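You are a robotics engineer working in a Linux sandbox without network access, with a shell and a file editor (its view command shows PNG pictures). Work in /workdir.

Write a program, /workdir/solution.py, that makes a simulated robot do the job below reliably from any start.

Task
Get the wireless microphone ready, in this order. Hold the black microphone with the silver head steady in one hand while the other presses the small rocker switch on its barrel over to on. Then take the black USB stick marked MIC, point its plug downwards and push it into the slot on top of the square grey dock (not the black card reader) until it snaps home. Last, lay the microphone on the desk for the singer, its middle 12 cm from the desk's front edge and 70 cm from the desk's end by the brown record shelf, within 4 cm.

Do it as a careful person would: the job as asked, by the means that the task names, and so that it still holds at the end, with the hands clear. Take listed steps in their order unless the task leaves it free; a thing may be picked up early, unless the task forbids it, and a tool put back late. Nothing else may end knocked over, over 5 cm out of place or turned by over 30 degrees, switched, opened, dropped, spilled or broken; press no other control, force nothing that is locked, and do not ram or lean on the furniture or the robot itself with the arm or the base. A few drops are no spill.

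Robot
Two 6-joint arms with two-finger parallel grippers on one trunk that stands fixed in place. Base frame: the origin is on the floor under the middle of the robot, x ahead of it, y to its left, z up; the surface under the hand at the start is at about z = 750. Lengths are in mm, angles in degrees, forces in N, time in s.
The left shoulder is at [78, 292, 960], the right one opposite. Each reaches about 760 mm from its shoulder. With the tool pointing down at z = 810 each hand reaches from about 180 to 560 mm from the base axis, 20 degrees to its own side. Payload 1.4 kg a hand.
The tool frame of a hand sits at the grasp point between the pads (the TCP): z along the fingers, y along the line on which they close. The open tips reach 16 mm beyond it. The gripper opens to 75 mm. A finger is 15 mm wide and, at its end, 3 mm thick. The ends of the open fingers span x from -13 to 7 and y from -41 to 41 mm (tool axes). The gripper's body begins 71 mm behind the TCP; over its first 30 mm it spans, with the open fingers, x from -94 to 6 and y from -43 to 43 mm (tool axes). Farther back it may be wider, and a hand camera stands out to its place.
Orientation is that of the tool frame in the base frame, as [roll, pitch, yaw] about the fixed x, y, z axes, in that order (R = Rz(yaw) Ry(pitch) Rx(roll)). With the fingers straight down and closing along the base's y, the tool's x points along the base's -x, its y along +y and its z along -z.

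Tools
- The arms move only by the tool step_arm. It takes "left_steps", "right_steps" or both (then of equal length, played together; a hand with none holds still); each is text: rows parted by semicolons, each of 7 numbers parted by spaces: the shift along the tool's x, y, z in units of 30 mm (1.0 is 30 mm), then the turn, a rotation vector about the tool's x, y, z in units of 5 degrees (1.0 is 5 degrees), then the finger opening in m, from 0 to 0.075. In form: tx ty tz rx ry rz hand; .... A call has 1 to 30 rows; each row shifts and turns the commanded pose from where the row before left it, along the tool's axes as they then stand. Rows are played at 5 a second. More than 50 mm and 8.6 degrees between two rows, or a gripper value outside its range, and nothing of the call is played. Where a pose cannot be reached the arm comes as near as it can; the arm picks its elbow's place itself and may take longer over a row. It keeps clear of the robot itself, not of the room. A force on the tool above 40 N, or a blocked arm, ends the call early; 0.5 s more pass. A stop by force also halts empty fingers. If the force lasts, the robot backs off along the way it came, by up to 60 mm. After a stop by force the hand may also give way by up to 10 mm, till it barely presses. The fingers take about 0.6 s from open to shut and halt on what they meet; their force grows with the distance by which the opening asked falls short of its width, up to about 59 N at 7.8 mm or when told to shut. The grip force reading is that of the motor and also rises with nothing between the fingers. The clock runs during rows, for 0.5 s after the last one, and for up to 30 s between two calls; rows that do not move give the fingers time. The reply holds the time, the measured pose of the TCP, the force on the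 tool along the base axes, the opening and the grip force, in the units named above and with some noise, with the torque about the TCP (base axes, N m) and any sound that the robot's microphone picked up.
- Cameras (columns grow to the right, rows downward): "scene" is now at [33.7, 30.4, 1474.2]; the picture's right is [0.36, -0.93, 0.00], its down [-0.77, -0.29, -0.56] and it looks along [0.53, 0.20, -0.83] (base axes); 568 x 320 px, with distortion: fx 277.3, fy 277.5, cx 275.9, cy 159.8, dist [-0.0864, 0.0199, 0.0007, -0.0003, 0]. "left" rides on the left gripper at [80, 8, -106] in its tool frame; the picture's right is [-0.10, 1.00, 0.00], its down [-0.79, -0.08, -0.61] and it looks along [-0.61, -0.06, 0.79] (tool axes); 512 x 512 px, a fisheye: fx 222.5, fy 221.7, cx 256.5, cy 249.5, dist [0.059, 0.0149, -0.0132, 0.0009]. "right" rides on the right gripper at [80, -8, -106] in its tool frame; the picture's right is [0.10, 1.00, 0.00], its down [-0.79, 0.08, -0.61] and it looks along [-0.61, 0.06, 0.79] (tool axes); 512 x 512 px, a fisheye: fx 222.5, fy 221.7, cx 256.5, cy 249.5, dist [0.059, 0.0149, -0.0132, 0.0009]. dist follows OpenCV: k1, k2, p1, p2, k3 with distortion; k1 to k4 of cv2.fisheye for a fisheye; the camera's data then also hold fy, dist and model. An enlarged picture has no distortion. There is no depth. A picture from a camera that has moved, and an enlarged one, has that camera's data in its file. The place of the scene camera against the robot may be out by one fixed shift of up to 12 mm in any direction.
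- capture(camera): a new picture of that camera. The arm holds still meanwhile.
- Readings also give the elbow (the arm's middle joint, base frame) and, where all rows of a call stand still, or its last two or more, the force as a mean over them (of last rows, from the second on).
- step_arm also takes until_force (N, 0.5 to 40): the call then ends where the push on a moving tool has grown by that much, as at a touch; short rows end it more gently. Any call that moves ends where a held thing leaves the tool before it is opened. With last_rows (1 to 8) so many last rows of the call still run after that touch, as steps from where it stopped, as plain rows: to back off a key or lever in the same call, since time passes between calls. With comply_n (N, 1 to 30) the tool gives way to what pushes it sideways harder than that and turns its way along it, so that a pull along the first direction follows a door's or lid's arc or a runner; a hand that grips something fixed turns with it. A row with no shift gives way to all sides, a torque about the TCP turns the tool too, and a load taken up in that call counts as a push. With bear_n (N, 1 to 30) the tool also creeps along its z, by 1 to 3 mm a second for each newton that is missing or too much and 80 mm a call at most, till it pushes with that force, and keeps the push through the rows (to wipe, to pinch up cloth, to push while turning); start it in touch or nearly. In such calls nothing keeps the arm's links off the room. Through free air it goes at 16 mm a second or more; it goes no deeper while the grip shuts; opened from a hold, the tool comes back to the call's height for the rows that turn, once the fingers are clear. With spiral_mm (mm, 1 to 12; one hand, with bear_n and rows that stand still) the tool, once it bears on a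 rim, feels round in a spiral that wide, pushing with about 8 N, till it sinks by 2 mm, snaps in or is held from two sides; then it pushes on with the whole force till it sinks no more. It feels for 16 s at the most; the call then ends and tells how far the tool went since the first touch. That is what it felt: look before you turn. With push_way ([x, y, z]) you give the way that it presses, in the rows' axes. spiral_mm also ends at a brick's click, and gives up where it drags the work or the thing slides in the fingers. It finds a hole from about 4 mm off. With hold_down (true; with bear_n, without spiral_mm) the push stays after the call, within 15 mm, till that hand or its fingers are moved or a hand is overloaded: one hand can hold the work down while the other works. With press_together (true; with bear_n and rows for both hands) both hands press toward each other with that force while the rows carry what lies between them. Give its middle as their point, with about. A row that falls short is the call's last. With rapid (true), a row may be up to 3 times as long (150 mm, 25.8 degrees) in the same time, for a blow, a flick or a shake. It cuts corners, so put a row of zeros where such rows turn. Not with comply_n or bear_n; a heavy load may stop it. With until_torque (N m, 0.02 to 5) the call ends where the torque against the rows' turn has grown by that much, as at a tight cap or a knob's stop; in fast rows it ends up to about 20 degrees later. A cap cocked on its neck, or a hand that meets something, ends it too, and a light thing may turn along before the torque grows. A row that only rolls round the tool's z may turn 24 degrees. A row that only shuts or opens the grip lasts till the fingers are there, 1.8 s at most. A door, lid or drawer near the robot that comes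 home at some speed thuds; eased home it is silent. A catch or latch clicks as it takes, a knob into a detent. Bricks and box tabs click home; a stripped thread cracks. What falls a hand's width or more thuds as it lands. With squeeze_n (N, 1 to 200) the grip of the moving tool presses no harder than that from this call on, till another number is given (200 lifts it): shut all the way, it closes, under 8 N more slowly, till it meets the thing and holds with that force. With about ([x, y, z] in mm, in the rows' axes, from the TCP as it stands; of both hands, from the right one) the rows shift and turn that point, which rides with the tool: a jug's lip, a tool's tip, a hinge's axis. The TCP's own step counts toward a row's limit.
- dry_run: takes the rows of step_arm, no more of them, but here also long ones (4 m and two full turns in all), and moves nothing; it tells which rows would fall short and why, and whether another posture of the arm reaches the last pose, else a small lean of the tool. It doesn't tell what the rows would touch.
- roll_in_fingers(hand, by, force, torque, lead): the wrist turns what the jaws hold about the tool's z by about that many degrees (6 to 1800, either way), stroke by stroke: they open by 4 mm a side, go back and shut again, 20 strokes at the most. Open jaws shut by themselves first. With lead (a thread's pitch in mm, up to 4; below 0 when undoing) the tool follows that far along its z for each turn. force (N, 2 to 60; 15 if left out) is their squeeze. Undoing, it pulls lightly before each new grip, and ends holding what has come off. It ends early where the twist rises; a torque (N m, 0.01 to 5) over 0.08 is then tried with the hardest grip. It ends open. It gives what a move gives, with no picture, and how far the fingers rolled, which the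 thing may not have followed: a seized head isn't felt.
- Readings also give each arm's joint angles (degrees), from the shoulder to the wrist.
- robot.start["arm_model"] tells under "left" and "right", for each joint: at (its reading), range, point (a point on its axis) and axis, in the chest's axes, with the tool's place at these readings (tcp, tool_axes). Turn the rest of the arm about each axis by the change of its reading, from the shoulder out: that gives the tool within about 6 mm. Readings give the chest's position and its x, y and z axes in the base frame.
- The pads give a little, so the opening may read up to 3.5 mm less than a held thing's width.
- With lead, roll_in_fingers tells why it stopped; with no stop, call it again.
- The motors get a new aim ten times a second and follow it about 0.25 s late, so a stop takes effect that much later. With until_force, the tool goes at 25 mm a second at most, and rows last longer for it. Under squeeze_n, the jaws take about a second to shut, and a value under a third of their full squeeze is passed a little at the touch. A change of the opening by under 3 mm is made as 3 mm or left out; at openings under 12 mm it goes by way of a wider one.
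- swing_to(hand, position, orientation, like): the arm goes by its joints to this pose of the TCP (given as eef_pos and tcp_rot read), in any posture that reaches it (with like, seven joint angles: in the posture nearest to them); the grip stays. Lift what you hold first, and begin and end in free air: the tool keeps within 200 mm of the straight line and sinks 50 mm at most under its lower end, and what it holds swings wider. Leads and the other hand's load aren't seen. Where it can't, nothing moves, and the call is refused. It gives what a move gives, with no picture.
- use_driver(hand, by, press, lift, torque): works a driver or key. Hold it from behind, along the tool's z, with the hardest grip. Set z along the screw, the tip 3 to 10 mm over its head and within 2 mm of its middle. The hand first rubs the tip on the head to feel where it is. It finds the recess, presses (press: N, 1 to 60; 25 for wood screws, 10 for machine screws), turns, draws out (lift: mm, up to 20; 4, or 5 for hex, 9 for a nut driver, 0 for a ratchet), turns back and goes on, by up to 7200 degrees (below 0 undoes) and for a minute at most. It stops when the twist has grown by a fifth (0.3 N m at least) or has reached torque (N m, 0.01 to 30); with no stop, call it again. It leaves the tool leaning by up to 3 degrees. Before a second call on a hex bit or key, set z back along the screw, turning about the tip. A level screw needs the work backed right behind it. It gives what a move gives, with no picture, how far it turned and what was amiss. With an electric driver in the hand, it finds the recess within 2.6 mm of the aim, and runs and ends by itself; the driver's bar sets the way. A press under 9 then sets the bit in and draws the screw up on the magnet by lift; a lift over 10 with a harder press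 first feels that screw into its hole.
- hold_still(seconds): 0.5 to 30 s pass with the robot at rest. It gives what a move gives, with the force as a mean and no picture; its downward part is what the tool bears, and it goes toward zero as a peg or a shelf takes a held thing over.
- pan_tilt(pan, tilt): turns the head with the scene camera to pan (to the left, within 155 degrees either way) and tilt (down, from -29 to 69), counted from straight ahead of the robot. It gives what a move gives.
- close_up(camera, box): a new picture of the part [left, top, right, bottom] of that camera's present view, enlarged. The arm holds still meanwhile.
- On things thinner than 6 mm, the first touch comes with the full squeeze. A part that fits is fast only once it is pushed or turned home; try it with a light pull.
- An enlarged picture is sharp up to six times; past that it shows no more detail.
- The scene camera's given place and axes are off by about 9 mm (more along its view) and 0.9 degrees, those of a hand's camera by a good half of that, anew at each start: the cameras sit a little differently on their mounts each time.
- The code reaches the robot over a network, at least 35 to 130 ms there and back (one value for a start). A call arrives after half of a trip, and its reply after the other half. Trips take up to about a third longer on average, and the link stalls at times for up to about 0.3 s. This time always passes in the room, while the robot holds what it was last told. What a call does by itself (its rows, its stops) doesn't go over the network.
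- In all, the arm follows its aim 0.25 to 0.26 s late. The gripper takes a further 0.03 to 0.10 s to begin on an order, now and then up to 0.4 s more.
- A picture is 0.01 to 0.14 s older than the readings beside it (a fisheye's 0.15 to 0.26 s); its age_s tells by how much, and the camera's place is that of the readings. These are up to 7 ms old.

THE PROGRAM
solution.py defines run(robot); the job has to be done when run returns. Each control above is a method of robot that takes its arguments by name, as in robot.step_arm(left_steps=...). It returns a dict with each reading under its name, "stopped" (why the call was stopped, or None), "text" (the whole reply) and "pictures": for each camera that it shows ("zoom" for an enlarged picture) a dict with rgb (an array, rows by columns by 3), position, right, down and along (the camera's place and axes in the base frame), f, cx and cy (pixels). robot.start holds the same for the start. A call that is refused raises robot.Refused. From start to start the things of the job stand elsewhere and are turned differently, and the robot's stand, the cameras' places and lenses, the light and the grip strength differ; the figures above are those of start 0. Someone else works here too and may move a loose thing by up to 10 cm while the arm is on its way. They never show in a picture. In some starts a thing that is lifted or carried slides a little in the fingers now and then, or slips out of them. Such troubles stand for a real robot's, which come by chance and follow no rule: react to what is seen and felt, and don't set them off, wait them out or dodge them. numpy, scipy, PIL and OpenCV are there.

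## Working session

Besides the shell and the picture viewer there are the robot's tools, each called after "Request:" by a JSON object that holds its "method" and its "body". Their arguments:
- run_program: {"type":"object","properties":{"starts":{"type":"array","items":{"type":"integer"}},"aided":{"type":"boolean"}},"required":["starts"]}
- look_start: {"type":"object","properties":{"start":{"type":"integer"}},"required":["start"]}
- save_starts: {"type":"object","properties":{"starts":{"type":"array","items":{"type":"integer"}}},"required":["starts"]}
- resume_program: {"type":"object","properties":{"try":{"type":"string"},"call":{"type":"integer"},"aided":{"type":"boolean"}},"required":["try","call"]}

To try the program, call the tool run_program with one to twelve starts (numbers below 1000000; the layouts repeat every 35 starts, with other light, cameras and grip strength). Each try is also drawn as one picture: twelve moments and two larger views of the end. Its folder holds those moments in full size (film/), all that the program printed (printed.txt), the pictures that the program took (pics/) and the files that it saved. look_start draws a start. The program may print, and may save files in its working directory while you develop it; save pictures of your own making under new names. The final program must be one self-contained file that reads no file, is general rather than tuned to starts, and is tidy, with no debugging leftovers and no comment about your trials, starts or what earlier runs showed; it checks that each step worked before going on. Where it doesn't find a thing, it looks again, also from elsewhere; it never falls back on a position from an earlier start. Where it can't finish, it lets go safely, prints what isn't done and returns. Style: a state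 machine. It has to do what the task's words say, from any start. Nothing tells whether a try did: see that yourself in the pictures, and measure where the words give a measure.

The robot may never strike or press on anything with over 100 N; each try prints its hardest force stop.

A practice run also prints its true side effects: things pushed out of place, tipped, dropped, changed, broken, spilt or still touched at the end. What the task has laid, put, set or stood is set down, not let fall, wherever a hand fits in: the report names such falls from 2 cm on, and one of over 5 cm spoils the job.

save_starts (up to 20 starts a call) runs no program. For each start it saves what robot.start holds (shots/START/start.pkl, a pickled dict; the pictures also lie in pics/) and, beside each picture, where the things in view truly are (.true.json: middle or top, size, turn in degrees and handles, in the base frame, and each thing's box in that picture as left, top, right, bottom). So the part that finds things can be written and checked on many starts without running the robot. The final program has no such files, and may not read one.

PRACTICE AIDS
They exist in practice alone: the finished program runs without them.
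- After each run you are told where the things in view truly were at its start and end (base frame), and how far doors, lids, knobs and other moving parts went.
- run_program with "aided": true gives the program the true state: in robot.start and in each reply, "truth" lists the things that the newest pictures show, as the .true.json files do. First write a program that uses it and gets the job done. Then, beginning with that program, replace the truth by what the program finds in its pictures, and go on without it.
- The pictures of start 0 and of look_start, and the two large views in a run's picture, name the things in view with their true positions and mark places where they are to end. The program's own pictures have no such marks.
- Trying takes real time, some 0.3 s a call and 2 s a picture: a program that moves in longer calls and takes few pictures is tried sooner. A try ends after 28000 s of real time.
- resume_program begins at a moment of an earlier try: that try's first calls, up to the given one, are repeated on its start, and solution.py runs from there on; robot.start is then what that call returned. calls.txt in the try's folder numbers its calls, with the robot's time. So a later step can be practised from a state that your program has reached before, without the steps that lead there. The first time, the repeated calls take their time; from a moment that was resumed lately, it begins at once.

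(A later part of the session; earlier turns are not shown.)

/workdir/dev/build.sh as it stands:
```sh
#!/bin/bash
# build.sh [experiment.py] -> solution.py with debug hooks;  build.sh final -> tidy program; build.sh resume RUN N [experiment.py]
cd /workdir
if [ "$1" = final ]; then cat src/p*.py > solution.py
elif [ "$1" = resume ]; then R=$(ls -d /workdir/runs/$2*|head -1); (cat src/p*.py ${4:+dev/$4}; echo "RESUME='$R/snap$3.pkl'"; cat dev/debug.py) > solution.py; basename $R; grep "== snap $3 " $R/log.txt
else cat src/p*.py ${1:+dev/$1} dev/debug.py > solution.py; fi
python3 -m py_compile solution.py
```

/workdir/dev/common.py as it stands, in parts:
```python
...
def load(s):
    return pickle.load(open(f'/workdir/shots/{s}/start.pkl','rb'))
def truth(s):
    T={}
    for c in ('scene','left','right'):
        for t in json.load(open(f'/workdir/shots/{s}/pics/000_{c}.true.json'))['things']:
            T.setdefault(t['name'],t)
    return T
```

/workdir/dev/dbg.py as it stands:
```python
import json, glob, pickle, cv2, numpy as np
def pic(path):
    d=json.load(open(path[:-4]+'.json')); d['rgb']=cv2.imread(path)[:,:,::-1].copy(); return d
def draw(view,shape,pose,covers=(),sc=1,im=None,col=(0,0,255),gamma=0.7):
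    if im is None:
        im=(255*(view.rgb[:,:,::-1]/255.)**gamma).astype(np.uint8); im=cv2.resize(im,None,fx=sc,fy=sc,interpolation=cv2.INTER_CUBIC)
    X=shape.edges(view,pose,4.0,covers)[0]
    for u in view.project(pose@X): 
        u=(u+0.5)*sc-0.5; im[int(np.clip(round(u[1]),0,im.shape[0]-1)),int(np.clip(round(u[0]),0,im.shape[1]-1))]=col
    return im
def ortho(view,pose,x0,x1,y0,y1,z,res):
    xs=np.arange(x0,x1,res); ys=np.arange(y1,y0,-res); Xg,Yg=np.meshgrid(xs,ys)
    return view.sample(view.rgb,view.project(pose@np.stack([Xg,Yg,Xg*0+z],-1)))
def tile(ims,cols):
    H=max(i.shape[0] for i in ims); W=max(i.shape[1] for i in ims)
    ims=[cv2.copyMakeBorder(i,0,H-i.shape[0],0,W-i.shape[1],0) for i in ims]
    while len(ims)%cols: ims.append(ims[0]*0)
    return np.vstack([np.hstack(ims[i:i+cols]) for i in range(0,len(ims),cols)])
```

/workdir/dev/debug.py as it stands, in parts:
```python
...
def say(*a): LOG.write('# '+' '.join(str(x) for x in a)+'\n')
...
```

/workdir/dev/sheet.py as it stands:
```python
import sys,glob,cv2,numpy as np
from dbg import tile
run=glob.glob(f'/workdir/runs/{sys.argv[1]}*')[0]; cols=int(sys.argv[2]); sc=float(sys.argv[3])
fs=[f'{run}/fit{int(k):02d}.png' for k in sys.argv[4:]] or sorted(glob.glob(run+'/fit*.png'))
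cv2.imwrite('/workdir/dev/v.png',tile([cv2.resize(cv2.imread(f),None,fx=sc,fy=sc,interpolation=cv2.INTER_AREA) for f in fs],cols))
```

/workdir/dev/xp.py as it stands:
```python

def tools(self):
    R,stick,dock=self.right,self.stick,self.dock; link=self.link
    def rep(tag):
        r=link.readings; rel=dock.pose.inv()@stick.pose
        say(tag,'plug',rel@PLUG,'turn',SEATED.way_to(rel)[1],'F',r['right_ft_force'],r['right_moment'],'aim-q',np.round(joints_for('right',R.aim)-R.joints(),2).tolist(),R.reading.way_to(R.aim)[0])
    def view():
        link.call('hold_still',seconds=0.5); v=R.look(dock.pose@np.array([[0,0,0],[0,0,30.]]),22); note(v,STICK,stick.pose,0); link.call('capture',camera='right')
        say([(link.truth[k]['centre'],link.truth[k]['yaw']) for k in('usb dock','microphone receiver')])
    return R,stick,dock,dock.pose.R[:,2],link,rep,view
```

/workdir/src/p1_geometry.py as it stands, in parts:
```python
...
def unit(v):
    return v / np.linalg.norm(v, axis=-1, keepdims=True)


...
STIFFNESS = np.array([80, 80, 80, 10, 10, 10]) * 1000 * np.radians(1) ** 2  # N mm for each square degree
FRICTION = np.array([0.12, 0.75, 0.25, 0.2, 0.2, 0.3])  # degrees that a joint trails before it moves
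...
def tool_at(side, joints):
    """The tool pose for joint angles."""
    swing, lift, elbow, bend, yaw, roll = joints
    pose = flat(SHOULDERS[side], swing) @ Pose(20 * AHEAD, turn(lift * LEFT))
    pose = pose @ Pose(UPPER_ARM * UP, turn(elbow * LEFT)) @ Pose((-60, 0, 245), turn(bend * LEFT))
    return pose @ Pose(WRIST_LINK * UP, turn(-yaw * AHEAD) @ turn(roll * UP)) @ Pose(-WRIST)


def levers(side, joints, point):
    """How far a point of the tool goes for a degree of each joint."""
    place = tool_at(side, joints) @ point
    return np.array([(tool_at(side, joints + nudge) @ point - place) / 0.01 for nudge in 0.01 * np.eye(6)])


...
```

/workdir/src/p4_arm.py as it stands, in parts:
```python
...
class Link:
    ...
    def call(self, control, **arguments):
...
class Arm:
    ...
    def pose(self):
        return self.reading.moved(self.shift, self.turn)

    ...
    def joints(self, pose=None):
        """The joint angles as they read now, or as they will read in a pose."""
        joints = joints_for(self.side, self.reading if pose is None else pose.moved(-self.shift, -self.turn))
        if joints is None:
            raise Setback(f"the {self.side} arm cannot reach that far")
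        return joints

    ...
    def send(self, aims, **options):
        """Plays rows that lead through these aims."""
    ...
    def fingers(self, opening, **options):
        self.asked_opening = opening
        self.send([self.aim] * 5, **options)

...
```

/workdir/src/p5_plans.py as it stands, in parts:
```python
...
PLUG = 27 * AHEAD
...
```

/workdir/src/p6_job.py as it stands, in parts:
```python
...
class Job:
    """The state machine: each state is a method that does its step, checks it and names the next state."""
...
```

View /workdir/start0/pics/000_scene.png

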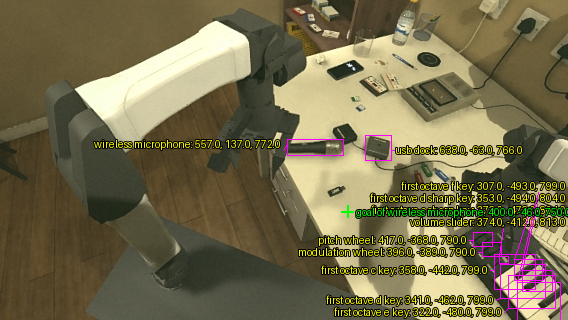

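```bash
cd /workdir && cat runs/024_start0/printed.txt | tail -30; tail -32 runs/024_start0/log.txt | cut -c1-260; python3 dev/sheet.py 024 3 0.8 20 21 22 23 24 2>&1 | tail -1
```

```text
121 151.2 r n5  [640.7, -81.3, 825.5] [160.7, 36.9, 168.5] F[-6.8, -2.1, 2.1] o17.9/58.9 
122 152.8 r n5  [642.1, -82.1, 825.6] [160.6, 36.8, 168.4] F[-7.5, -1.9, 2.5] o17.9/59.2 
123 154.4 r n5  [643.6, -83.5, 824.4] [160.5, 36.6, 168.8] F[-1.7, 0.6, 1.6] o17.9/59.1 
# trial 4 [-0.9 -2.8  9. ] [-0.6 -1.6 -1.7] [-0.2 -1.7 -2.3] [ 1.5 -0.4 -2.3] [ 2.3  0.9 -2.1] [ 3.6  2.2 -3.2]
# [([644.0, -65.0, 766.0], 90.0), ([649.0, -72.0, 803.0], 89.0)]
127 157.5 r n6  [645.0, -83.5, 831.3] [160.5, 36.5, 168.8] F[-1.4, -0.9, -3.1] o17.9/59.2 
   fit 19 dock 0.90 [ 2.2 -3.8 -0.2] [-0.2  0.  -1.6]
130 160.6 r n4  [640.7, -81.2, 835.9] [160.5, 36.6, 167.3] F[5.9, 1.3, -1.1] o17.9/59.2 
   fit 20 dock 0.90 [-1.3  3.1 -0.3] [0.  0.1 0.2]
   fit 21 stick 0.86 [-0.1  0.1 -0.1] [-0.  -0.1 -0.1]
135 165.6 r n5  [638.1, -80.1, 828.7] [160.9, 36.6, 167.6] F[0.7, 0.6, 2.8] o17.9/59.0 
136 166.8 r n3  [639.2, -79.2, 828.2] [160.6, 37.0, 167.4] F[-2.6, -1.5, 1.7] o17.9/59.2 
137 168.4 r n5  [640.1, -81.3, 828.1] [160.6, 37.0, 167.2] F[-6.2, -0.7, 3.0] o17.9/58.8 
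138 169.9 r n5  [642.3, -82.1, 827.9] [160.4, 37.0, 167.2] F[-7.2, -1.7, 2.3] o17.9/59.1 
139 171.5 r n5  [644.2, -84.8, 823.6] [160.6, 36.8, 167.5] F[-5.9, -1.2, 1.8] o17.9/59.5 
# trial 5 [ 0.1 -1.9  8.4] [-0.2 -4.1  0.8] [-1.2 -2.6  0.4] [ 0.9 -1.6  0.4] [1.6 0.6 0.4] [ 4.4  2.5 -3.9]
# [([646.0, -66.0, 766.0], 89.0), ([650.0, -74.0, 803.0], 88.0)]
143 174.2 r n4  [642.9, -79.5, 823.0] [164.8, 40.9, 170.7] F[0.5, -0.2, 3.9] o17.9/58.7 
# ('tilt', 0.66) plug [-2.3 -3.8 -5.2] turn [  6.6 -10.7   0.3] F [0.5, -0.2, 3.9] [0.07, 0.09, 0.01] aim-q [0.12, 1.15, 0.53, 2.04, -0.85, -0.45] [-11.7  -6.  -20. ]
144 175.6 r n4  [641.9, -76.7, 818.3] [171.5, 45.1, 175.5] F[-0.9, -0.9, 3.2] o17.9/58.5 
# ('tilt', 0.33) plug [ -3.9  -5.9 -10.4] turn [ 3.2 -5.3  0.2] F [-0.9, -0.9, 3.2] [0.11, -0.05, 0.01] aim-q [0.14, 0.43, 1.06, 2.25, -0.27, -0.07] [-13.6  -4.9 -16.4]
145 176.9 r n4  [639.6, -71.2, 815.7] [177.8, 49.1, -179.6] F[4.6, 1.4, 2.3] o17.9/58.7 
# ('tilt', 0) plug [ -2.1  -6.9 -12.8] turn [-0.5 -0.7  0.2] F [4.6, 1.4, 2.3] [0.04, 0.1, 0.01] aim-q [0.09, 0.65, 0.98, 2.6, -0.23, -0.23] [-14.5  -6.5 -19.2]
# [([650.0, -67.0, 766.0], 88.0), ([650.0, -68.0, 797.0], 90.0)]
149 179.8 r n5  [640.1, -70.7, 814.6] [178.3, 48.7, -179.2] F[-2.2, 0.2, 4.3] o17.9/59.4 
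# 3 plug [ -1.8  -7.1 -14. ] turn [-0.1 -0.4  0.2] F [-2.2, 0.2, 4.3] [0.02, 0.03, 0.02] aim-q [0.15, 2.16, 0.47, 3.72, 0.05, -0.11] [-20.3  -7.5 -33.9]
150 181.4 r n5  [640.2, -71.0, 813.4] [178.7, 48.6, -178.7] F[-2.3, -0.3, 6.7] o17.9/59.2 
# 5 plug [ -2.3  -7.2 -15.3] turn [-0.  -0.1  0.4] F [-2.3, -0.3, 6.7] [0.0, 0.06, 0.0] aim-q [0.2, 3.03, 1.17, 5.45, 0.34, 0.15] [-32.7 -11.6 -50.5]
151 183.0 r n5  [640.2, -71.0, 812.1] [179.0, 48.7, -178.6] F[-2.2, -0.4, 9.7] o17.9/58.9 
# 7 plug [ -2.5  -7.4 -16.6] turn [-0.1  0.1  0.2] F [-2.2, -0.4, 9.7] [0.01, 0.03, 0.0] aim-q [0.09, 3.85, 1.86, 7.37, 0.99, 0.09] [-45.8 -17.  -66.1]
# [([652.0, -66.0, 766.0], 89.0), ([652.0, -67.0, 796.0], 90.0)]
== snap 9 call 154
```

View /workdir/dev/v.png

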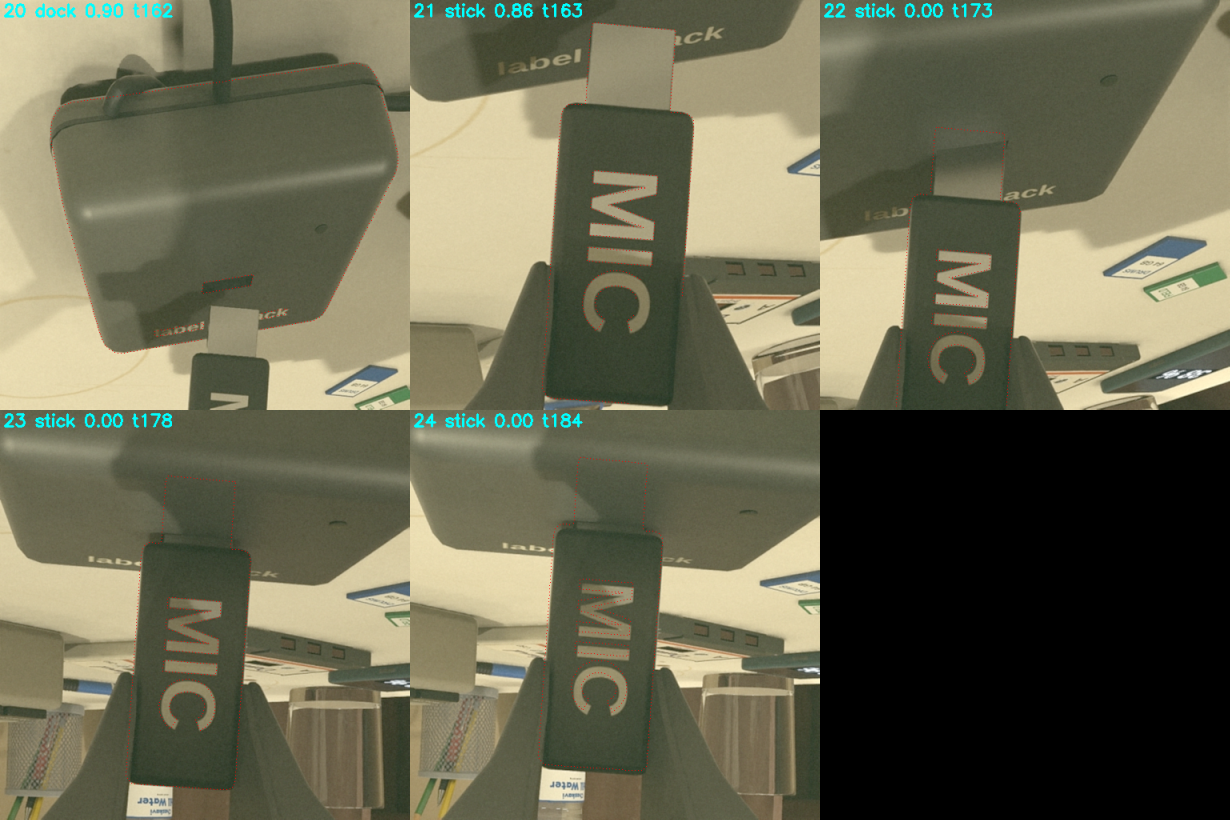

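```bash
cd /workdir && python3 -c "
import json
d=json.load(open('start0/pics/000_scene.true.json')) if False else None
" ; ls shots/0/pics; python3 - <<'E'
import json
for c in ('scene','left','right'):
    d=json.load(open(f'/workdir/shots/0/pics/000_{c}.true.json'))
    for t in d['things']:
        if 'octave' not in t['name']: print(c,t)
E
```

```text
000_left.json
000_left.png
000_left.true.json
000_right.json
000_right.png
000_right.true.json
000_scene.json
000_scene.png
000_scene.true.json
scene {'name': 'wireless microphone', 'centre': [557.0, 137.0, 772.0], 'size': [51.0, 51.0, 196.0], 'yaw': -135.0, 'tilt': 86, 'foot_top_z': [736.0, 808.0], 'box': [287, 139, 343, 155]}
scene {'name': 'microphone switch', 'centre': [552.0, 159.0, 787.0], 'handles': [[554.0, 155.0, 792.0]], 'moves': 'turns', 'axis': [0.93, 0.34, -0.16], 'pivot': [552.0, 159.0, 786.0], 'now': -10.0, 'shut_open': [-10.0, 10.0]}
scene {'name': 'usb dock', 'centre': [638.0, -63.0, 766.0], 'size': [70.0, 70.0, 28.0], 'yaw': 92.0, 'tilt': 4, 'foot_top_z': [750.0, 783.0], 'box': [365, 135, 391, 160]}
scene {'name': 'desk front', 'top': [173.0, -315.0, 750.0], 'size': [1960.0, 260.0], 'yaw': -135.0}
scene {'name': 'pitch wheel', 'centre': [417.0, -368.0, 790.0], 'handles': [[417.0, -368.0, 819.0]], 'moves': 'turns', 'axis': [0.69, 0.72, 0.0], 'pivot': [417.0, -368.0, 790.0], 'now': -0.0, 'shut_open': [-40.0, 40.0], 'box': [473, 232, 492, 246]}
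scene {'name': 'modulation wheel', 'centre': [396.0, -389.0, 790.0], 'handles': [[383.0, -377.0, 812.0]], 'moves': 'turns', 'axis': [0.69, 0.72, 0.0], 'pivot': [397.0, -389.0, 790.0], 'now': -0.0, 'shut_open': [0.0, 80.0], 'box': [482, 242, 501, 256]}
scene {'name': 'volume slider', 'centre': [374.0, -412.0, 813.0], 'handles': [[374.0, -412.0, 814.0]], 'moves': 'slides', 'axis': [0.72, -0.69, 0.03], 'now': 22.0, 'shut_open': [0.0, 44.0], 'box': [499, 256, 508, 263]}
scene {'name': 'midi keyboard power switch', 'centre': [418.0, -454.0, 808.0], 'handles': [[412.0, -449.0, 810.0]], 'moves': 'turns', 'axis': [-0.69, -0.72, 0.0], 'pivot': [418.0, -454.0, 807.0], 'now': 10.0, 'shut_open': [-10.0, 10.0]}
left {'name': 'wireless microphone', 'centre': [557.0, 137.0, 772.0], 'size': [51.0, 51.0, 196.0], 'yaw': -135.0, 'tilt': 86, 'foot_top_z': [736.0, 808.0], 'box': [210, 267, 288, 306]}
left {'name': 'microphone switch', 'centre': [552.0, 159.0, 787.0], 'handles': [[554.0, 155.0, 792.0]], 'moves': 'turns', 'axis': [0.93, 0.34, -0.16], 'pivot': [552.0, 159.0, 786.0], 'now': -10.0, 'shut_open': [-10.0, 10.0]}
left {'name': 'usb dock', 'centre': [638.0, -63.0, 766.0], 'size': [70.0, 70.0, 28.0], 'yaw': 92.0, 'tilt': 4, 'foot_top_z': [750.0, 783.0]}
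left {'name': 'desk front', 'top': [173.0, -315.0, 750.0], 'size': [1960.0, 260.0], 'yaw': -135.0}
left {'name': 'pitch wheel', 'centre': [417.0, -368.0, 790.0], 'handles': [[417.0, -368.0, 819.0]], 'moves': 'turns', 'axis': [0.69, 0.72, 0.0], 'pivot': [417.0, -368.0, 790.0], 'now': -0.0, 'shut_open': [-40.0, 40.0], 'box': [44, 239, 53, 254]}
left {'name': 'modulation wheel', 'centre': [396.0, -389.0, 790.0], 'handles': [[383.0, -377.0, 812.0]], 'moves': 'turns', 'axis': [0.69, 0.72, 0.0], 'pivot': [397.0, -389.0, 790.0], 'now': -0.0, 'shut_open': [0.0, 80.0], 'box': [36, 232, 45, 248]}
left {'name': 'volume slider', 'centre': [374.0, -412.0, 813.0], 'handles': [[374.0, -412.0, 814.0]], 'moves': 'slides', 'axis': [0.72, -0.69, 0.03], 'now': 22.0, 'shut_open': [0.0, 44.0], 'box': [28, 231, 34, 238]}
left {'name': 'midi keyboard power switch', 'centre': [418.0, -454.0, 808.0], 'handles': [[412.0, -449.0, 810.0]], 'moves': 'turns', 'axis': [-0.69, -0.72, 0.0], 'pivot': [418.0, -454.0, 807.0], 'now': 10.0, 'shut_open': [-10.0, 10.0], 'box': [30, 245, 34, 252]}
right {'name': 'wireless microphone', 'centre': [557.0, 137.0, 772.0], 'size': [51.0, 51.0, 196.0], 'yaw': -135.0, 'tilt': 86, 'foot_top_z': [736.0, 808.0], 'box': [428, 268, 506, 317]}
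right {'name': 'microphone switch', 'centre': [552.0, 159.0, 787.0], 'handles': [[554.0, 155.0, 792.0]], 'moves': 'turns', 'axis': [0.93, 0.34, -0.16], 'pivot': [552.0, 159.0, 786.0], 'now': -10.0, 'shut_open': [-10.0, 10.0], 'box': [479, 290, 486, 297]}
right {'name': 'usb dock', 'centre': [638.0, -63.0, 766.0], 'size': [70.0, 70.0, 28.0], 'yaw': 92.0, 'tilt': 4, 'foot_top_z': [750.0, 783.0], 'box': [380, 299, 402, 319]}
right {'name': 'desk front', 'top': [173.0, -315.0, 750.0], 'size': [1960.0, 260.0], 'yaw': -135.0}
right {'name': 'pitch wheel', 'centre': [417.0, -368.0, 790.0], 'handles': [[417.0, -368.0, 819.0]], 'moves': 'turns', 'axis': [0.69, 0.72, 0.0], 'pivot': [417.0, -368.0, 790.0], 'now': -0.0, 'shut_open': [-40.0, 40.0], 'box': [174, 184, 216, 229]}
right {'name': 'modulation wheel', 'centre': [396.0, -389.0, 790.0], 'handles': [[383.0, -377.0, 812.0]], 'moves': 'turns', 'axis': [0.69, 0.72, 0.0], 'pivot': [397.0, -389.0, 790.0], 'now': -0.0, 'shut_open': [0.0, 80.0], 'box': [149, 162, 193, 210]}
right {'name': 'volume slider', 'centre': [374.0, -412.0, 813.0], 'handles': [[374.0, -412.0, 814.0]], 'moves': 'slides', 'axis': [0.72, -0.69, 0.03], 'now': 22.0, 'shut_open': [0.0, 44.0], 'box': [127, 158, 149, 180]}
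right {'name': 'midi keyboard power switch', 'centre': [418.0, -454.0, 808.0], 'handles': [[412.0, -449.0, 810.0]], 'moves': 'turns', 'axis': [-0.69, -0.72, 0.0], 'pivot': [418.0, -454.0, 807.0], 'now': 10.0, 'shut_open': [-10.0, 10.0], 'box': [105, 200, 122, 220]}
```

```bash
cd /workdir && cat > dev/e9.py <<'E'

def push(self):
    R,stick,dock,axis,link,rep,view=tools(self)
    P=R.hold@PLUG
    rep('start')
    q=R.joints(); per=levers('right',q,P)@(-axis)/STIFFNESS
    way=unit(per@levers('right',q,np.zeros(3)))
    say('way',way, 'mm per N', np.linalg.norm(per@levers('right',q,np.zeros(3))))
    row=f'0 0 0 0 0 0 0'
    for f in (9,12,15,20):
        r=link.call('step_arm',right_steps=';'.join([row]*15),bear_n=f,push_way=[float(x) for x in way@R.aim.R])
        stick.pose=R.pose@R.hold; rep(('bear',f)); say(r['text'].replace('\n',' | ')[-500:]); view()
Job.push=push
E
cat dev/xp.py dev/e9.py > dev/e9x.py; dev/build.sh resume 024 9 e9x.py
```

```text
024_start0
== snap 9 call 154
```

Request:
{"method": "resume_program", "body": {"try": "024_start0", "call": 154, "aided": true}}

```text
start 0: the program ran to its end; ended at 205 s after 16 calls; force stops 0; side effects: receiver is still touched; picture: runs/025_start0/film.png
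truly, at the start (base frame, mm): wireless microphone middle [557.0, 137.0, 772.0], turned -135.0 degrees; microphone switch middle [552.0, 159.0, 787.0], turned to -10.0 degrees (shut -10.0, open 10.0); usb dock middle [638.0, -63.0, 766.0], turned 92.0 degrees; desk front top [173.0, -315.0, 750.0], turned -135.0 degrees; pitch wheel middle [417.0, -368.0, 790.0], turned to -0.0 degrees (shut -40.0, open 40.0); modulation wheel middle [396.0, -389.0, 790.0], turned to -0.0 degrees (shut 0.0, open 80.0); volume slider middle [374.0, -412.0, 813.0], slid to 22.0 (shut 0.0, open 44.0); octave down button middle [461.0, -409.0, 807.0], slid to -0.0 (shut 0.0, open 2.0); octave up button middle [440.0, -431.0, 807.0], slid to -0.0 (shut 0.0, open 2.0); first octave c key middle [358.0, -442.0, 799.0], turned to -0.0 degrees (shut 0.0, open 3.0); midi keyboard power switch middle [418.0, -454.0, 808.0], turned to 10.0 degrees (shut -10.0, open 10.0); first octave d key middle [341.0, -462.0, 799.0], turned to -0.0 degrees (shut 0.0, open 3.0); first octave c sharp key middle [373.0, -473.0, 804.0], turned to -0.0 degrees (shut 0.0, open 3.0); first octave e key middle [322.0, -480.0, 799.0], turned to -0.0 degrees (shut 0.0, open 3.0); first octave d sharp key middle [353.0, -494.0, 804.0], turned to -0.0 degrees (shut 0.0, open 3.0); first octave f key middle [307.0, -493.0, 799.0], turned to -0.0 degrees (shut 0.0, open 3.0)
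truly, at the end (base frame, mm): wireless microphone middle [557.0, 137.0, 772.0], turned -135.0 degrees; usb dock middle [730.0, -51.0, 784.0], turned 88.0 degrees; desk front top [173.0, -315.0, 750.0], turned -135.0 degrees; microphone receiver middle [717.0, -55.0, 810.0], turned 90.0 degrees; reader cord middle [666.0, -24.0, 754.0]; card reader middle [658.0, 50.0, 763.0], turned -136.0 degrees; memory card middle [811.0, 25.0, 751.0], turned -125.0 degrees; usb stick middle [620.0, -224.0, 754.0], turned -57.0 degrees; usb stick middle [580.0, -204.0, 754.0], turned -65.0 degrees; memory card middle [852.0, 51.0, 751.0], turned -150.0 degrees; tape eject key middle [854.0, -212.0, 792.0], slid to -0.0 (shut 0.0, open 2.0); tape stop key middle [874.0, -192.0, 792.0], slid to -0.0 (shut 0.0, open 2.0); tape forward key middle [894.0, -173.0, 792.0], slid to -0.0 (shut 0.0, open 2.0); tape play key middle [914.0, -153.0, 792.0], slid to -0.0 (shut 0.0, open 2.0); usb stick middle [617.0, -270.0, 754.0], turned -35.0 degrees; tape rewind key middle [933.0, -133.0, 792.0], slid to -0.0 (shut 0.0, open 2.0)
truly, parts that move: microphone switch turns from -10 (shut) to 10 (open) degrees: -10 at the start, -10 to -10 on the way, -10 at the end; pitch wheel turns from -40 (shut) to 40 (open) degrees: -0 at the start, -0 to -0 on the way, -0 at the end; modulation wheel turns from 0 (shut) to 80 (open) degrees: -0 at the start, -0 to -0 on the way, -0 at the end; volume slider slides from 0 (shut) to 44 (open) mm: 22 at the start, 22 to 22 on the way, 22 at the end; octave down button slides from 0 (shut) to 2 (open) mm: -0 at the start, -0 to -0 on the way, -0 at the end; octave up button slides from 0 (shut) to 2 (open) mm: -0 at the start, -0 to -0 on the way, -0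 at the end; first octave c key turns from 0 (shut) to 3 (open) degrees: -0 at the start, -0 to -0 on the way, -0 at the end; midi keyboard power switch turns from -10 (shut) to 10 (open) degrees: 10 at the start, 10 to 10 on the way, 10 at the end
```

```bash
cd /workdir && cat runs/025_start0/log.txt | cut -c1-900; python3 dev/sheet.py 025 4 0.6
```

```text
== snap 0 push call 154 t 184.2
# start plug [ -2.5  -7.4 -16.6] turn [-0.1  0.1  0.2] F [-1.0, -0.4, 8.2] [0.05, 0.02, 0.01] aim-q [0.03, 3.82, 1.98, 7.44, 1.16, 0.03] [-46.4 -17.5 -66.9]
# way [-0.5 -0.2 -0.8] mm per N 10.89156435783797
155 188.4 r n15 {'bear_n': 9, 'push_way': [0.9195051002905804, -0.1010609007815679, 0.3798645348974082]} [654.4, -74.3, 817.4] [176.4, 55.1, 177.4] F[2.7, 0.7, 1.4] o17.9/59.5 ['heard: snap', 'stops so far: 1', 'stopped in row 15 (right hand): the arm was blocked; the commanded pose is now the measured one']
# ('bear', 9) plug [ -5.3 -26.4  -8.3] turn [-6.6 -1.4 -1.6] F [2.7, 0.7, 1.4] [0.01, -0.04, -0.04] aim-q [0.37, 4.46, -2.51, 17.57, 3.09, -0.02] [-60.  -13.7 -71.4]
# 01, -0.04, -0.04] | right_opening: 17.9 | right_finger_force: 59.5 | right_joint angles: [24.5, 57.9, 0.0, 71.0, -1.9, 108.6, 16.0] | right_elbow: [282.1, -199.2, 1099.8] | right joints allow a turn about the tool's z of: [100.0, -130.0] | chest position: [-0.1, 0.2, 960.0] | chest axes: [[1.0, 0.0, 0.0], [0.0, 1.0, 0.0], [0.0, 0.0, 1.0]] | head pan, tilt: [2.9, 53.9] | heard: snap | stops so far: 1 | stopped in row 15 (right hand): the arm was blocked; the commanded pose is now the measured one
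# [([670.0, -71.0, 771.0], 87.0), ([666.0, -72.0, 800.0], 88.0)]
159 193.3 r n15 {'bear_n': 12, 'push_way': [0.9195051002905804, -0.1010609007815679, 0.3798645348974082]} [662.2, -72.7, 815.1] [173.1, 61.3, 174.2] F[-1.6, -0.9, 9.2] o17.9/58.9 ['stops so far: 1']
# ('bear', 12) plug [ -3.1 -39.2  -7.4] turn [-12.9  -2.6  -1.9] F [-1.6, -0.9, 9.2] [-0.26, 0.34, -0.04] aim-q [0.14, 4.09, -7.57, 29.57, 4.42, 0.9] [-67.8 -15.3 -69.1]
# .3, 174.2] | right_ft_force: [-1.6, -0.9, 9.2] | right_mean force: [0.19, 0.1, 7.25] | right_moment: [-0.26, 0.34, -0.04] | right_opening: 17.9 | right_finger_force: 58.9 | right_joint angles: [24.7, 58.2, 0.0, 76.1, -13.9, 109.8, 15.1] | right_elbow: [282.0, -197.9, 1098.9] | right joints allow a turn about the tool's z of: [100.0, -130.0] | chest position: [-0.3, 0.2, 960.0] | chest axes: [[1.0, 0.0, 0.0002], [0.0, 1.0, 0.0], [-0.0002, 0.0, 1.0]] | head pan, tilt: [2.9, 53.9] | stops so far: 1
# [([684.0, -68.0, 774.0], 87.0), ([677.0, -71.0, 803.0], 88.0)]
163 198.7 r n15 {'bear_n': 15, 'push_way': [0.9195051002905804, -0.1010609007815679, 0.3798645348974082]} [675.4, -70.8, 818.5] [166.7, 67.9, 167.5] F[1.3, -0.2, 0.1] o17.9/58.9 ['stops so far: 2', 'stopped in row 15 (right hand): the arm was blocked; the commanded pose is now the measured one']
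# ('bear', 15) plug [ -0.6 -57.1   0.3] turn [-19.9  -4.1  -2.6] F [1.3, -0.2, 0.1] [-0.03, -0.09, -0.03] aim-q [0.05, 2.17, -9.32, 40.54, 5.94, 1.76] [-81.  -17.2 -72.5]
# _moment: [-0.03, -0.09, -0.03] | right_opening: 17.9 | right_finger_force: 58.9 | right_joint angles: [24.8, 60.2, 0.0, 77.8, -24.8, 111.4, 14.2] | right_elbow: [285.9, -195.0, 1091.0] | right joints allow a turn about the tool's z of: [100.0, -130.0] | chest position: [-0.1, 0.2, 960.0] | chest axes: [[1.0, 0.0, 0.0], [0.0, 1.0, 0.0], [0.0, 0.0, 1.0]] | head pan, tilt: [2.9, 53.9] | stops so far: 2 | stopped in row 15 (right hand): the arm was blocked; the commanded pose is now the measured one
# [([699.0, -66.0, 778.0], 87.0), ([690.0, -68.0, 805.0], 88.0)]
167 203.5 r n15 {'bear_n': 20, 'push_way': [0.9195051002905804, -0.1010609007815679, 0.3798645348974082]} [700.2, -59.7, 816.0] [147.9, 74.4, 150.0] F[-10.9, -4.3, 16.9] o17.9/58.6 ['stops so far: 2']
# ('bear', 20) plug [ 12.4 -87.1   4.6] turn [-28.1  -7.4  -2.3] F [-10.9, -4.3, 16.9] [-0.11, 2.18, 0.41] aim-q [0.1, -4.64, -4.41, 51.46, 5.71, 2.31] [-105.8  -28.3  -70. ]
#  right_ft_force: [-10.9, -4.3, 16.9] | right_mean force: [-9.19, -3.88, 10.23] | right_moment: [-0.11, 2.18, 0.41] | right_opening: 17.9 | right_finger_force: 58.6 | right_joint angles: [24.8, 67.1, 0.0, 72.9, -35.8, 111.2, 13.6] | right_elbow: [298.8, -190.1, 1063.0] | right joints allow a turn about the tool's z of: [100.0, -130.0] | chest position: [-0.5, 0.2, 960.0] | chest axes: [[1.0, 0.0, 0.0004], [0.0, 1.0, 0.0001], [-0.0004, -0.0001, 1.0]] | head pan, tilt: [2.9, 53.9] | stops so far: 2
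# [([730.0, -51.0, 784.0], 88.0), ([717.0, -55.0, 810.0], 90.0)]
```

View /workdir/dev/v.png

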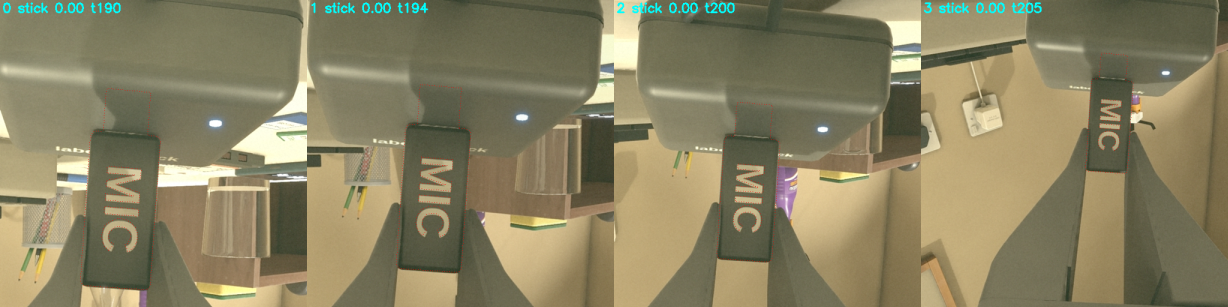

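```bash
cd /workdir
cat > dev/e9.py <<'E'

def push(self):
    R,stick,dock,axis,link,rep,view=tools(self)
    P=R.hold@PLUG
    rep('start')
    q=R.joints()+np.array([0,0,0,0,0,0.]); per=levers('right',q,P)@(-axis)/STIFFNESS
    def ramp(fs,**o):
        try: R.send([tool_at('right',q+per*f+FRICTION*np.sign(per)*[0,1,0.5,0.5,0,0]) for f in fs],**o)
        except Setback as e: say(e)
        rep(fs[-1]); say(link.truth['usb dock']['centre'])
    ramp([7.5,7.5]); ramp([8,8]);
    ramp([8.5,9,9],rapid=True); ramp([9.5,10,10],rapid=True); view(); ramp([11,12,12],rapid=True); ramp([13,14,15,15],rapid=True); view()
    ramp([10,5,2,0,0],rapid=True); view()
Job.push=push
E
cat dev/xp.py dev/e9.py > dev/e9x.py; dev/build.sh resume 024 9 e9x.py
```

```text
024_start0
== snap 9 call 154
```

Request:
{"method": "resume_program", "body": {"try": "024_start0", "call": 154, "aided": true}}

```text
start 0: the program ran to its end; ended at 201 s after 16 calls; force stops 0; side effects: receiver is still touched; picture: runs/026_start0/film.png
truly, at the start (base frame, mm): wireless microphone middle [557.0, 137.0, 772.0], turned -135.0 degrees; microphone switch middle [552.0, 159.0, 787.0], turned to -10.0 degrees (shut -10.0, open 10.0); usb dock middle [638.0, -63.0, 766.0], turned 92.0 degrees; desk front top [173.0, -315.0, 750.0], turned -135.0 degrees; pitch wheel middle [417.0, -368.0, 790.0], turned to -0.0 degrees (shut -40.0, open 40.0); modulation wheel middle [396.0, -389.0, 790.0], turned to -0.0 degrees (shut 0.0, open 80.0); volume slider middle [374.0, -412.0, 813.0], slid to 22.0 (shut 0.0, open 44.0); octave down button middle [461.0, -409.0, 807.0], slid to -0.0 (shut 0.0, open 2.0); octave up button middle [440.0, -431.0, 807.0], slid to -0.0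 (shut 0.0, open 2.0); first octave c key middle [358.0, -442.0, 799.0], turned to -0.0 degrees (shut 0.0, open 3.0); midi keyboard power switch middle [418.0, -454.0, 808.0], turned to 10.0 degrees (shut -10.0, open 10.0); first octave d key middle [341.0, -462.0, 799.0], turned to -0.0 degrees (shut 0.0, open 3.0); first octave c sharp key middle [373.0, -473.0, 804.0], turned to -0.0 degrees (shut 0.0, open 3.0); first octave e key middle [322.0, -480.0, 799.0], turned to -0.0 degrees (shut 0.0, open 3.0); first octave d sharp key middle [353.0, -494.0, 804.0], turned to -0.0 degrees (shut 0.0, open 3.0); first octave f key middle [307.0, -493.0, 799.0], turned to -0.0 degrees (shut 0.0, open 3.0)
truly, at the end (base frame, mm): wireless microphone middle [557.0, 137.0, 772.0], turned -135.0 degrees; usb dock middle [649.0, -57.0, 768.0], turned 91.0 degrees; desk front top [173.0, -315.0, 750.0], turned -135.0 degrees; microphone receiver middle [648.0, -58.0, 797.0], turned 91.0 degrees; reader cord middle [631.0, -38.0, 754.0]; card reader middle [658.0, 49.0, 763.0], turned -135.0 degrees; usb stick middle [580.0, -204.0, 754.0], turned -65.0 degrees; usb stick middle [620.0, -224.0, 754.0], turned -57.0 degrees; memory card middle [811.0, 25.0, 751.0], turned -125.0 degrees; usb stick middle [617.0, -270.0, 754.0], turned -35.0 degrees; memory card middle [852.0, 51.0, 751.0], turned -150.0 degrees; tape eject key middle [854.0, -212.0, 792.0], slid to -0.0 (shut 0.0, open 2.0); usb stick middle [597.0, -316.0, 754.0], turned -73.0 degrees; tape stop key middle [874.0, -192.0, 792.0], slid to -0.0 (shut 0.0, open 2.0); tape forward key middle [894.0, -173.0, 792.0], slid to -0.0 (shut 0.0, open 2.0); tape play key middle [914.0, -153.0, 792.0], slid to -0.0 (shut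 0.0, open 2.0)
truly, parts that move: microphone switch turns from -10 (shut) to 10 (open) degrees: -10 at the start, -10 to -10 on the way, -10 at the end; pitch wheel turns from -40 (shut) to 40 (open) degrees: -0 at the start, -0 to -0 on the way, -0 at the end; modulation wheel turns from 0 (shut) to 80 (open) degrees: -0 at the start, -0 to -0 on the way, -0 at the end; volume slider slides from 0 (shut) to 44 (open) mm: 22 at the start, 22 to 22 on the way, 22 at the end; octave down button slides from 0 (shut) to 2 (open) mm: -0 at the start, -0 to -0 on the way, -0 at the end; octave up button slides from 0 (shut) to 2 (open) mm: -0 at the start, -0 to -0 on the way, -0 at the end; first octave c key turns from 0 (shut) to 3 (open) degrees: -0 at the start, -0 to -0 on the way, -0 at the end; midi keyboard power switch turns from -10 (shut) to 10 (open) degrees: 10 at the start, 10 to 10 on the way, 10 at the end
```

```bash
cd /workdir && cat runs/026_start0/log.txt | cut -c1-400
```

```text
== snap 0 push call 154 t 184.2
# start plug [ -2.5  -7.4 -16.6] turn [-0.1  0.1  0.2] F [-0.5, 0.6, 9.8] [0.01, 0.0, 0.02] aim-q [0.05, 3.83, 1.87, 7.55, 1.15, 0.04] [-46.3 -17.3 -66.5]
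155 185.2 r n2  [640.6, -70.4, 812.0] [179.2, 48.8, -178.3] F[-0.4, 0.1, 10.5] o17.9/58.9 
# 7.5 plug [ -2.   -7.8 -16.6] turn [-0.2  0.2  0.4] F [-0.4, 0.1, 10.5] [0.04, 0.0, -0.02] aim-q [0.06, 4.01, 2.47, 7.31, 1.06, 0.03] [-49.3 -18.9 -71.1]
# [652.0, -66.0, 766.0]
156 186.2 r n2  [640.9, -70.9, 811.4] [179.1, 49.0, -178.4] F[-2.6, -1.4, 10.5] o17.9/58.4 
# 8 plug [ -2.4  -8.3 -17.2] turn [-0.4  0.2  0.3] F [-2.6, -1.4, 10.5] [0.03, 0.06, -0.01] aim-q [0.11, 4.28, 2.24, 8.34, 1.13, 0.05] [-53.  -19.7 -74.3]
# [652.0, -66.0, 765.0]
157 187.9 r n3 {'rapid': True} [645.1, -69.4, 816.2] [178.6, 50.3, -179.2] F[1.0, 0.8, 1.2] o17.9/58.7 ['heard: snap', 'stops so far: 1', 'stopped in row 3 (right hand): the arm was blocked; the commanded pose is now the measured one']
# the right arm fell short: stopped in row 3 (right hand): the arm was blocked; the commanded pose is now the measured one
# 9 plug [ -0.8 -13.3 -11.7] turn [-1.7 -0.2 -0. ] F [1.0, 0.8, 1.2] [0.0, -0.03, -0.07] aim-q [0.0, 0.0, 0.0, 0.0, 0.0, 0.0] [0. 0. 0.]
# [656.0, -65.0, 768.0]
158 189.9 r n5 {'rapid': True} [647.2, -69.6, 817.6] [178.4, 51.5, -179.3] F[0.8, 0.9, 0.3] o17.9/59.0 ['stops so far: 2', 'stopped in row 5 (right hand): the arm was blocked; the commanded pose is now the measured one']
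# the right arm fell short: stopped in row 5 (right hand): the arm was blocked; the commanded pose is now the measured one
# 10 plug [ -0.9 -16.3  -9.8] turn [-2.9 -0.3  0. ] F [0.8, 0.9, 0.3] [0.03, -0.08, -0.05] aim-q [0.0, 0.0, 0.0, 0.0, 0.0, 0.0] [0. 0. 0.]
# [659.0, -65.0, 770.0]
# [([657.0, -66.0, 768.0], 89.0), ([656.0, -67.0, 798.0], 90.0)]
162 193.4 r n5 {'rapid': True} [645.8, -65.5, 816.8] [177.1, 50.9, -179.4] F[0.3, 0.2, 1.0] o17.9/58.6 ['stops so far: 3', 'stopped in row 5 (right hand): the arm was blocked; the commanded pose is now the measured one']
# the right arm fell short: stopped in row 5 (right hand): the arm was blocked; the commanded pose is now the measured one
# 12 plug [  4.1 -14.4 -10.8] turn [-2.3 -1.1  1. ] F [0.3, 0.2, 1.0] [0.04, -0.2, -0.04] aim-q [0.0, 0.0, 0.0, 0.0, 0.0, 0.0] [0. 0. 0.]
# [657.0, -61.0, 769.0]
163 195.8 r n7 {'rapid': True} [644.7, -56.7, 816.8] [175.1, 51.7, -179.9] F[-6.8, -4.1, 3.3] o17.9/59.2 ['stops so far: 4', 'stopped in row 7 (right hand): the arm was blocked; the commanded pose is now the measured one']
# the right arm fell short: stopped in row 7 (right hand): the arm was blocked; the commanded pose is now the measured one
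# 15 plug [ 14.1 -13.9 -10.4] turn [-3.1 -2.2  2.1] F [-6.8, -4.1, 3.3] [0.06, -0.04, 0.03] aim-q [0.0, 0.0, 0.0, 0.0, 0.0, 0.0] [0. 0. 0.]
# [657.0, -49.0, 770.0]
# [([656.0, -50.0, 770.0], 92.0), ([654.0, -52.0, 799.0], 92.0)]
167 199.3 r n8 {'rapid': True} [639.3, -64.1, 815.7] [178.2, 48.6, -178.2] F[-3.4, -0.6, 2.1] o17.9/59.0 ['stops so far: 4']
# 0 plug [  5.   -6.1 -13. ] turn [ 0.  -0.4  1.3] F [-3.4, -0.6, 2.1] [-0.04, -0.03, 0.0] aim-q [-0.36, 0.84, 0.85, -0.76, -0.95, 0.07] [ -1.3  -7.8 -12.1]
# [648.0, -57.0, 768.0]
# [([649.0, -57.0, 768.0], 91.0), ([648.0, -58.0, 797.0], 91.0)]
```

```bash
cd /workdir && cat > dev/e9.py <<'E'

def push(self):
    R,stick,dock,axis,link,rep,view=tools(self)
    P=R.hold@PLUG
    rep('start')
    q=R.joints()+np.array([0,0,0,0,0,0.]); per=levers('right',q,P)@(-axis)/STIFFNESS
    def ramp(fs,**o):
        try: R.send([tool_at('right',q+per*f+FRICTION*np.sign(per)*[0,1,0.5,0.5,0,0]) for f in fs],**o)
        except Setback as e: say(e)
        rep(fs); view()
    ramp([8,9,10,10,8,6,4,3,3]); ramp([5,7,9,11,12,12,10,8,6,4,3,3]); ramp([6,9,12,15,15,12,9,6,3,3]); ramp([6,9,12,15,15,15,15,15,15,12,9,6,3,3]);ramp([2,1,0,0]);
    R.fingers(36); view()
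Job.push=push
E
cat dev/xp.py dev/e9.py > dev/e9x.py; dev/build.sh resume 024 9 e9x.py
```

```text
024_start0
== snap 9 call 154
```

Request:
{"method": "resume_program", "body": {"try": "024_start0", "call": 154, "aided": true}}

```text
start 0: the program ran to its end; ended at 207 s after 24 calls; force stops 0; side effects: none; picture: runs/027_start0/film.png
truly, at the start (base frame, mm): wireless microphone middle [557.0, 137.0, 772.0], turned -135.0 degrees; microphone switch middle [552.0, 159.0, 787.0], turned to -10.0 degrees (shut -10.0, open 10.0); usb dock middle [638.0, -63.0, 766.0], turned 92.0 degrees; desk front top [173.0, -315.0, 750.0], turned -135.0 degrees; pitch wheel middle [417.0, -368.0, 790.0], turned to -0.0 degrees (shut -40.0, open 40.0); modulation wheel middle [396.0, -389.0, 790.0], turned to -0.0 degrees (shut 0.0, open 80.0); volume slider middle [374.0, -412.0, 813.0], slid to 22.0 (shut 0.0, open 44.0); octave down button middle [461.0, -409.0, 807.0], slid to -0.0 (shut 0.0, open 2.0); octave up button middle [440.0, -431.0, 807.0], slid to -0.0 (shut 0.0, open 2.0); first octave c key middle [358.0, -442.0, 799.0], turned to -0.0 degrees (shut 0.0, open 3.0); midi keyboard power switch middle [418.0, -454.0, 808.0], turned to 10.0 degrees (shut -10.0, open 10.0); first octave d key middle [341.0, -462.0, 799.0], turned to -0.0 degrees (shut 0.0, open 3.0); first octave c sharp key middle [373.0, -473.0, 804.0], turned to -0.0 degrees (shut 0.0, open 3.0); first octave e key middle [322.0, -480.0, 799.0], turned to -0.0 degrees (shut 0.0, open 3.0); first octave d sharp key middle [353.0, -494.0, 804.0], turned to -0.0 degrees (shut 0.0, open 3.0); first octave f key middle [307.0, -493.0, 799.0], turned to -0.0 degrees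 (shut 0.0, open 3.0)
truly, at the end (base frame, mm): wireless microphone middle [557.0, 137.0, 772.0], turned -135.0 degrees; usb dock middle [667.0, -76.0, 766.0], turned 86.0 degrees; desk front top [173.0, -315.0, 750.0], turned -135.0 degrees; microphone receiver middle [668.0, -76.0, 795.0], turned 87.0 degrees; reader cord middle [631.0, -38.0, 755.0]; card reader middle [658.0, 50.0, 763.0], turned -136.0 degrees; usb stick middle [580.0, -204.0, 754.0], turned -65.0 degrees; usb stick middle [620.0, -224.0, 754.0], turned -57.0 degrees; memory card middle [811.0, 25.0, 751.0], turned -125.0 degrees; usb stick middle [617.0, -270.0, 754.0], turned -35.0 degrees; memory card middle [852.0, 51.0, 751.0], turned -150.0 degrees; usb stick middle [597.0, -316.0, 754.0], turned -73.0 degrees; tape eject key middle [854.0, -212.0, 792.0], slid to -0.0 (shut 0.0, open 2.0); tape stop key middle [874.0, -192.0, 792.0], slid to -0.0 (shut 0.0, open 2.0); tape forward key middle [894.0, -173.0, 792.0], slid to -0.0 (shut 0.0, open 2.0); tape play key middle [914.0, -153.0, 792.0], slid to -0.0 (shut 0.0, open 2.0)
truly, parts that move: microphone switch turns from -10 (shut) to 10 (open) degrees: -10 at the start, -10 to -10 on the way, -10 at the end; pitch wheel turns from -40 (shut) to 40 (open) degrees: -0 at the start, -0 to -0 on the way, -0 at the end; modulation wheel turns from 0 (shut) to 80 (open) degrees: -0 at the start, -0 to -0 on the way, -0 at the end; volume slider slides from 0 (shut) to 44 (open) mm: 22 at the start, 22 to 22 on the way, 22 at the end; octave down button slides from 0 (shut) to 2 (open) mm: -0 at the start, -0 to -0 on the way, -0 at the end; octave up button slides from 0 (shut) to 2 (open) mm: -0 at the start, -0 to -0 on the way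, -0 at the end; first octave c key turns from 0 (shut) to 3 (open) degrees: -0 at the start, -0 to -0 on the way, -0 at the end; midi keyboard power switch turns from -10 (shut) to 10 (open) degrees: 10 at the start, 10 to 10 on the way, 10 at the end
```

```bash
cd /workdir && cat runs/027_start0/log.txt | cut -c1-330
```

```text
== snap 0 push call 154 t 184.2
# start plug [ -2.5  -7.4 -16.6] turn [-0.1  0.1  0.2] F [-0.5, 0.6, 9.8] [0.01, 0.0, 0.02] aim-q [0.05, 3.83, 1.87, 7.55, 1.15, 0.04] [-46.3 -17.3 -66.5]
155 186.7 r n9  [645.3, -72.2, 813.4] [179.3, 50.4, -179.0] F[-0.6, -1.4, 4.1] o17.9/58.7 ['heard: snap']
# [8, 9, 10, 10, 8, 6, 4, 3, 3] plug [ -4.1 -13.8 -14.5] turn [-1.8  0.3 -0.4] F [-0.6, -1.4, 4.1] [0.0, 0.01, -0.01] aim-q [0.08, 1.93, 0.61, 4.97, 1.35, 0.19] [-25.   -6.2 -36.2]
# [([657.0, -69.0, 767.0], 88.0), ([657.0, -70.0, 796.0], 89.0)]
159 190.9 r n12  [646.5, -72.9, 813.2] [179.2, 50.3, -179.4] F[-3.7, -2.8, 3.6] o17.9/59.1 
# [5, 7, 9, 11, 12, 12, 10, 8, 6, 4, 3, 3] plug [ -4.8 -14.9 -14.7] turn [-1.7  0.2 -0.7] F [-3.7, -2.8, 3.6] [-0.01, -0.09, -0.06] aim-q [0.18, 1.61, 1.26, 4.5, 1.45, -0.05] [-26.2  -5.5 -36. ]
# [([658.0, -71.0, 767.0], 88.0), ([658.0, -71.0, 796.0], 89.0)]
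163 194.8 r n10  [650.3, -75.1, 814.8] [178.6, 51.5, 179.6] F[5.6, 0.7, 2.4] o17.9/59.3 
# [6, 9, 12, 15, 15, 12, 9, 6, 3, 3] plug [ -6.9 -19.6 -12.4] turn [-2.9 -0.2 -1.2] F [5.6, 0.7, 2.4] [0.02, 0.04, -0.01] aim-q [0.43, 1.73, 0.6, 6.26, 1.77, -0.13] [-30.   -3.3 -37.6]
# [([663.0, -73.0, 768.0], 87.0), ([662.0, -74.0, 797.0], 88.0)]
167 199.7 r n14  [651.7, -79.5, 814.1] [178.6, 51.2, 178.9] F[2.1, 0.5, 2.6] o17.9/58.6 
# [6, 9, 12, 15, 15, 15, 15, 15, 15, 12, 9, 6, 3, 3] plug [-11.4 -20.8 -13.1] turn [-2.6 -0.3 -1.9] F [2.1, 0.5, 2.6] [0.09, -0.1, -0.09] aim-q [0.83, 1.52, 1.06, 5.64, 1.91, -0.44] [-31.4   1.1 -36.9]
# [([665.0, -78.0, 768.0], 86.0), ([664.0, -79.0, 797.0], 87.0)]
171 202.3 r n4  [652.3, -78.8, 815.2] [178.7, 51.5, 179.1] F[0.1, -0.8, 1.0] o17.9/58.5 
# [2, 1, 0, 0] plug [-10.8 -21.6 -11.9] turn [-2.9 -0.2 -1.8] F [0.1, -0.8, 1.0] [0.07, -0.03, -0.09] aim-q [0.73, 0.23, 0.15, 3.0, 1.52, -0.17] [-14.3   6.9 -11.6]
# [([665.0, -77.0, 768.0], 87.0), ([664.0, -78.0, 797.0], 88.0)]
175 205.3 r n5  [643.8, -73.9, 810.1] [179.5, 49.6, -179.1] F[0.0, 0.0, 0.8] o35.9/0.0 
# [([667.0, -76.0, 766.0], 86.0), ([668.0, -76.0, 795.0], 87.0)]
```

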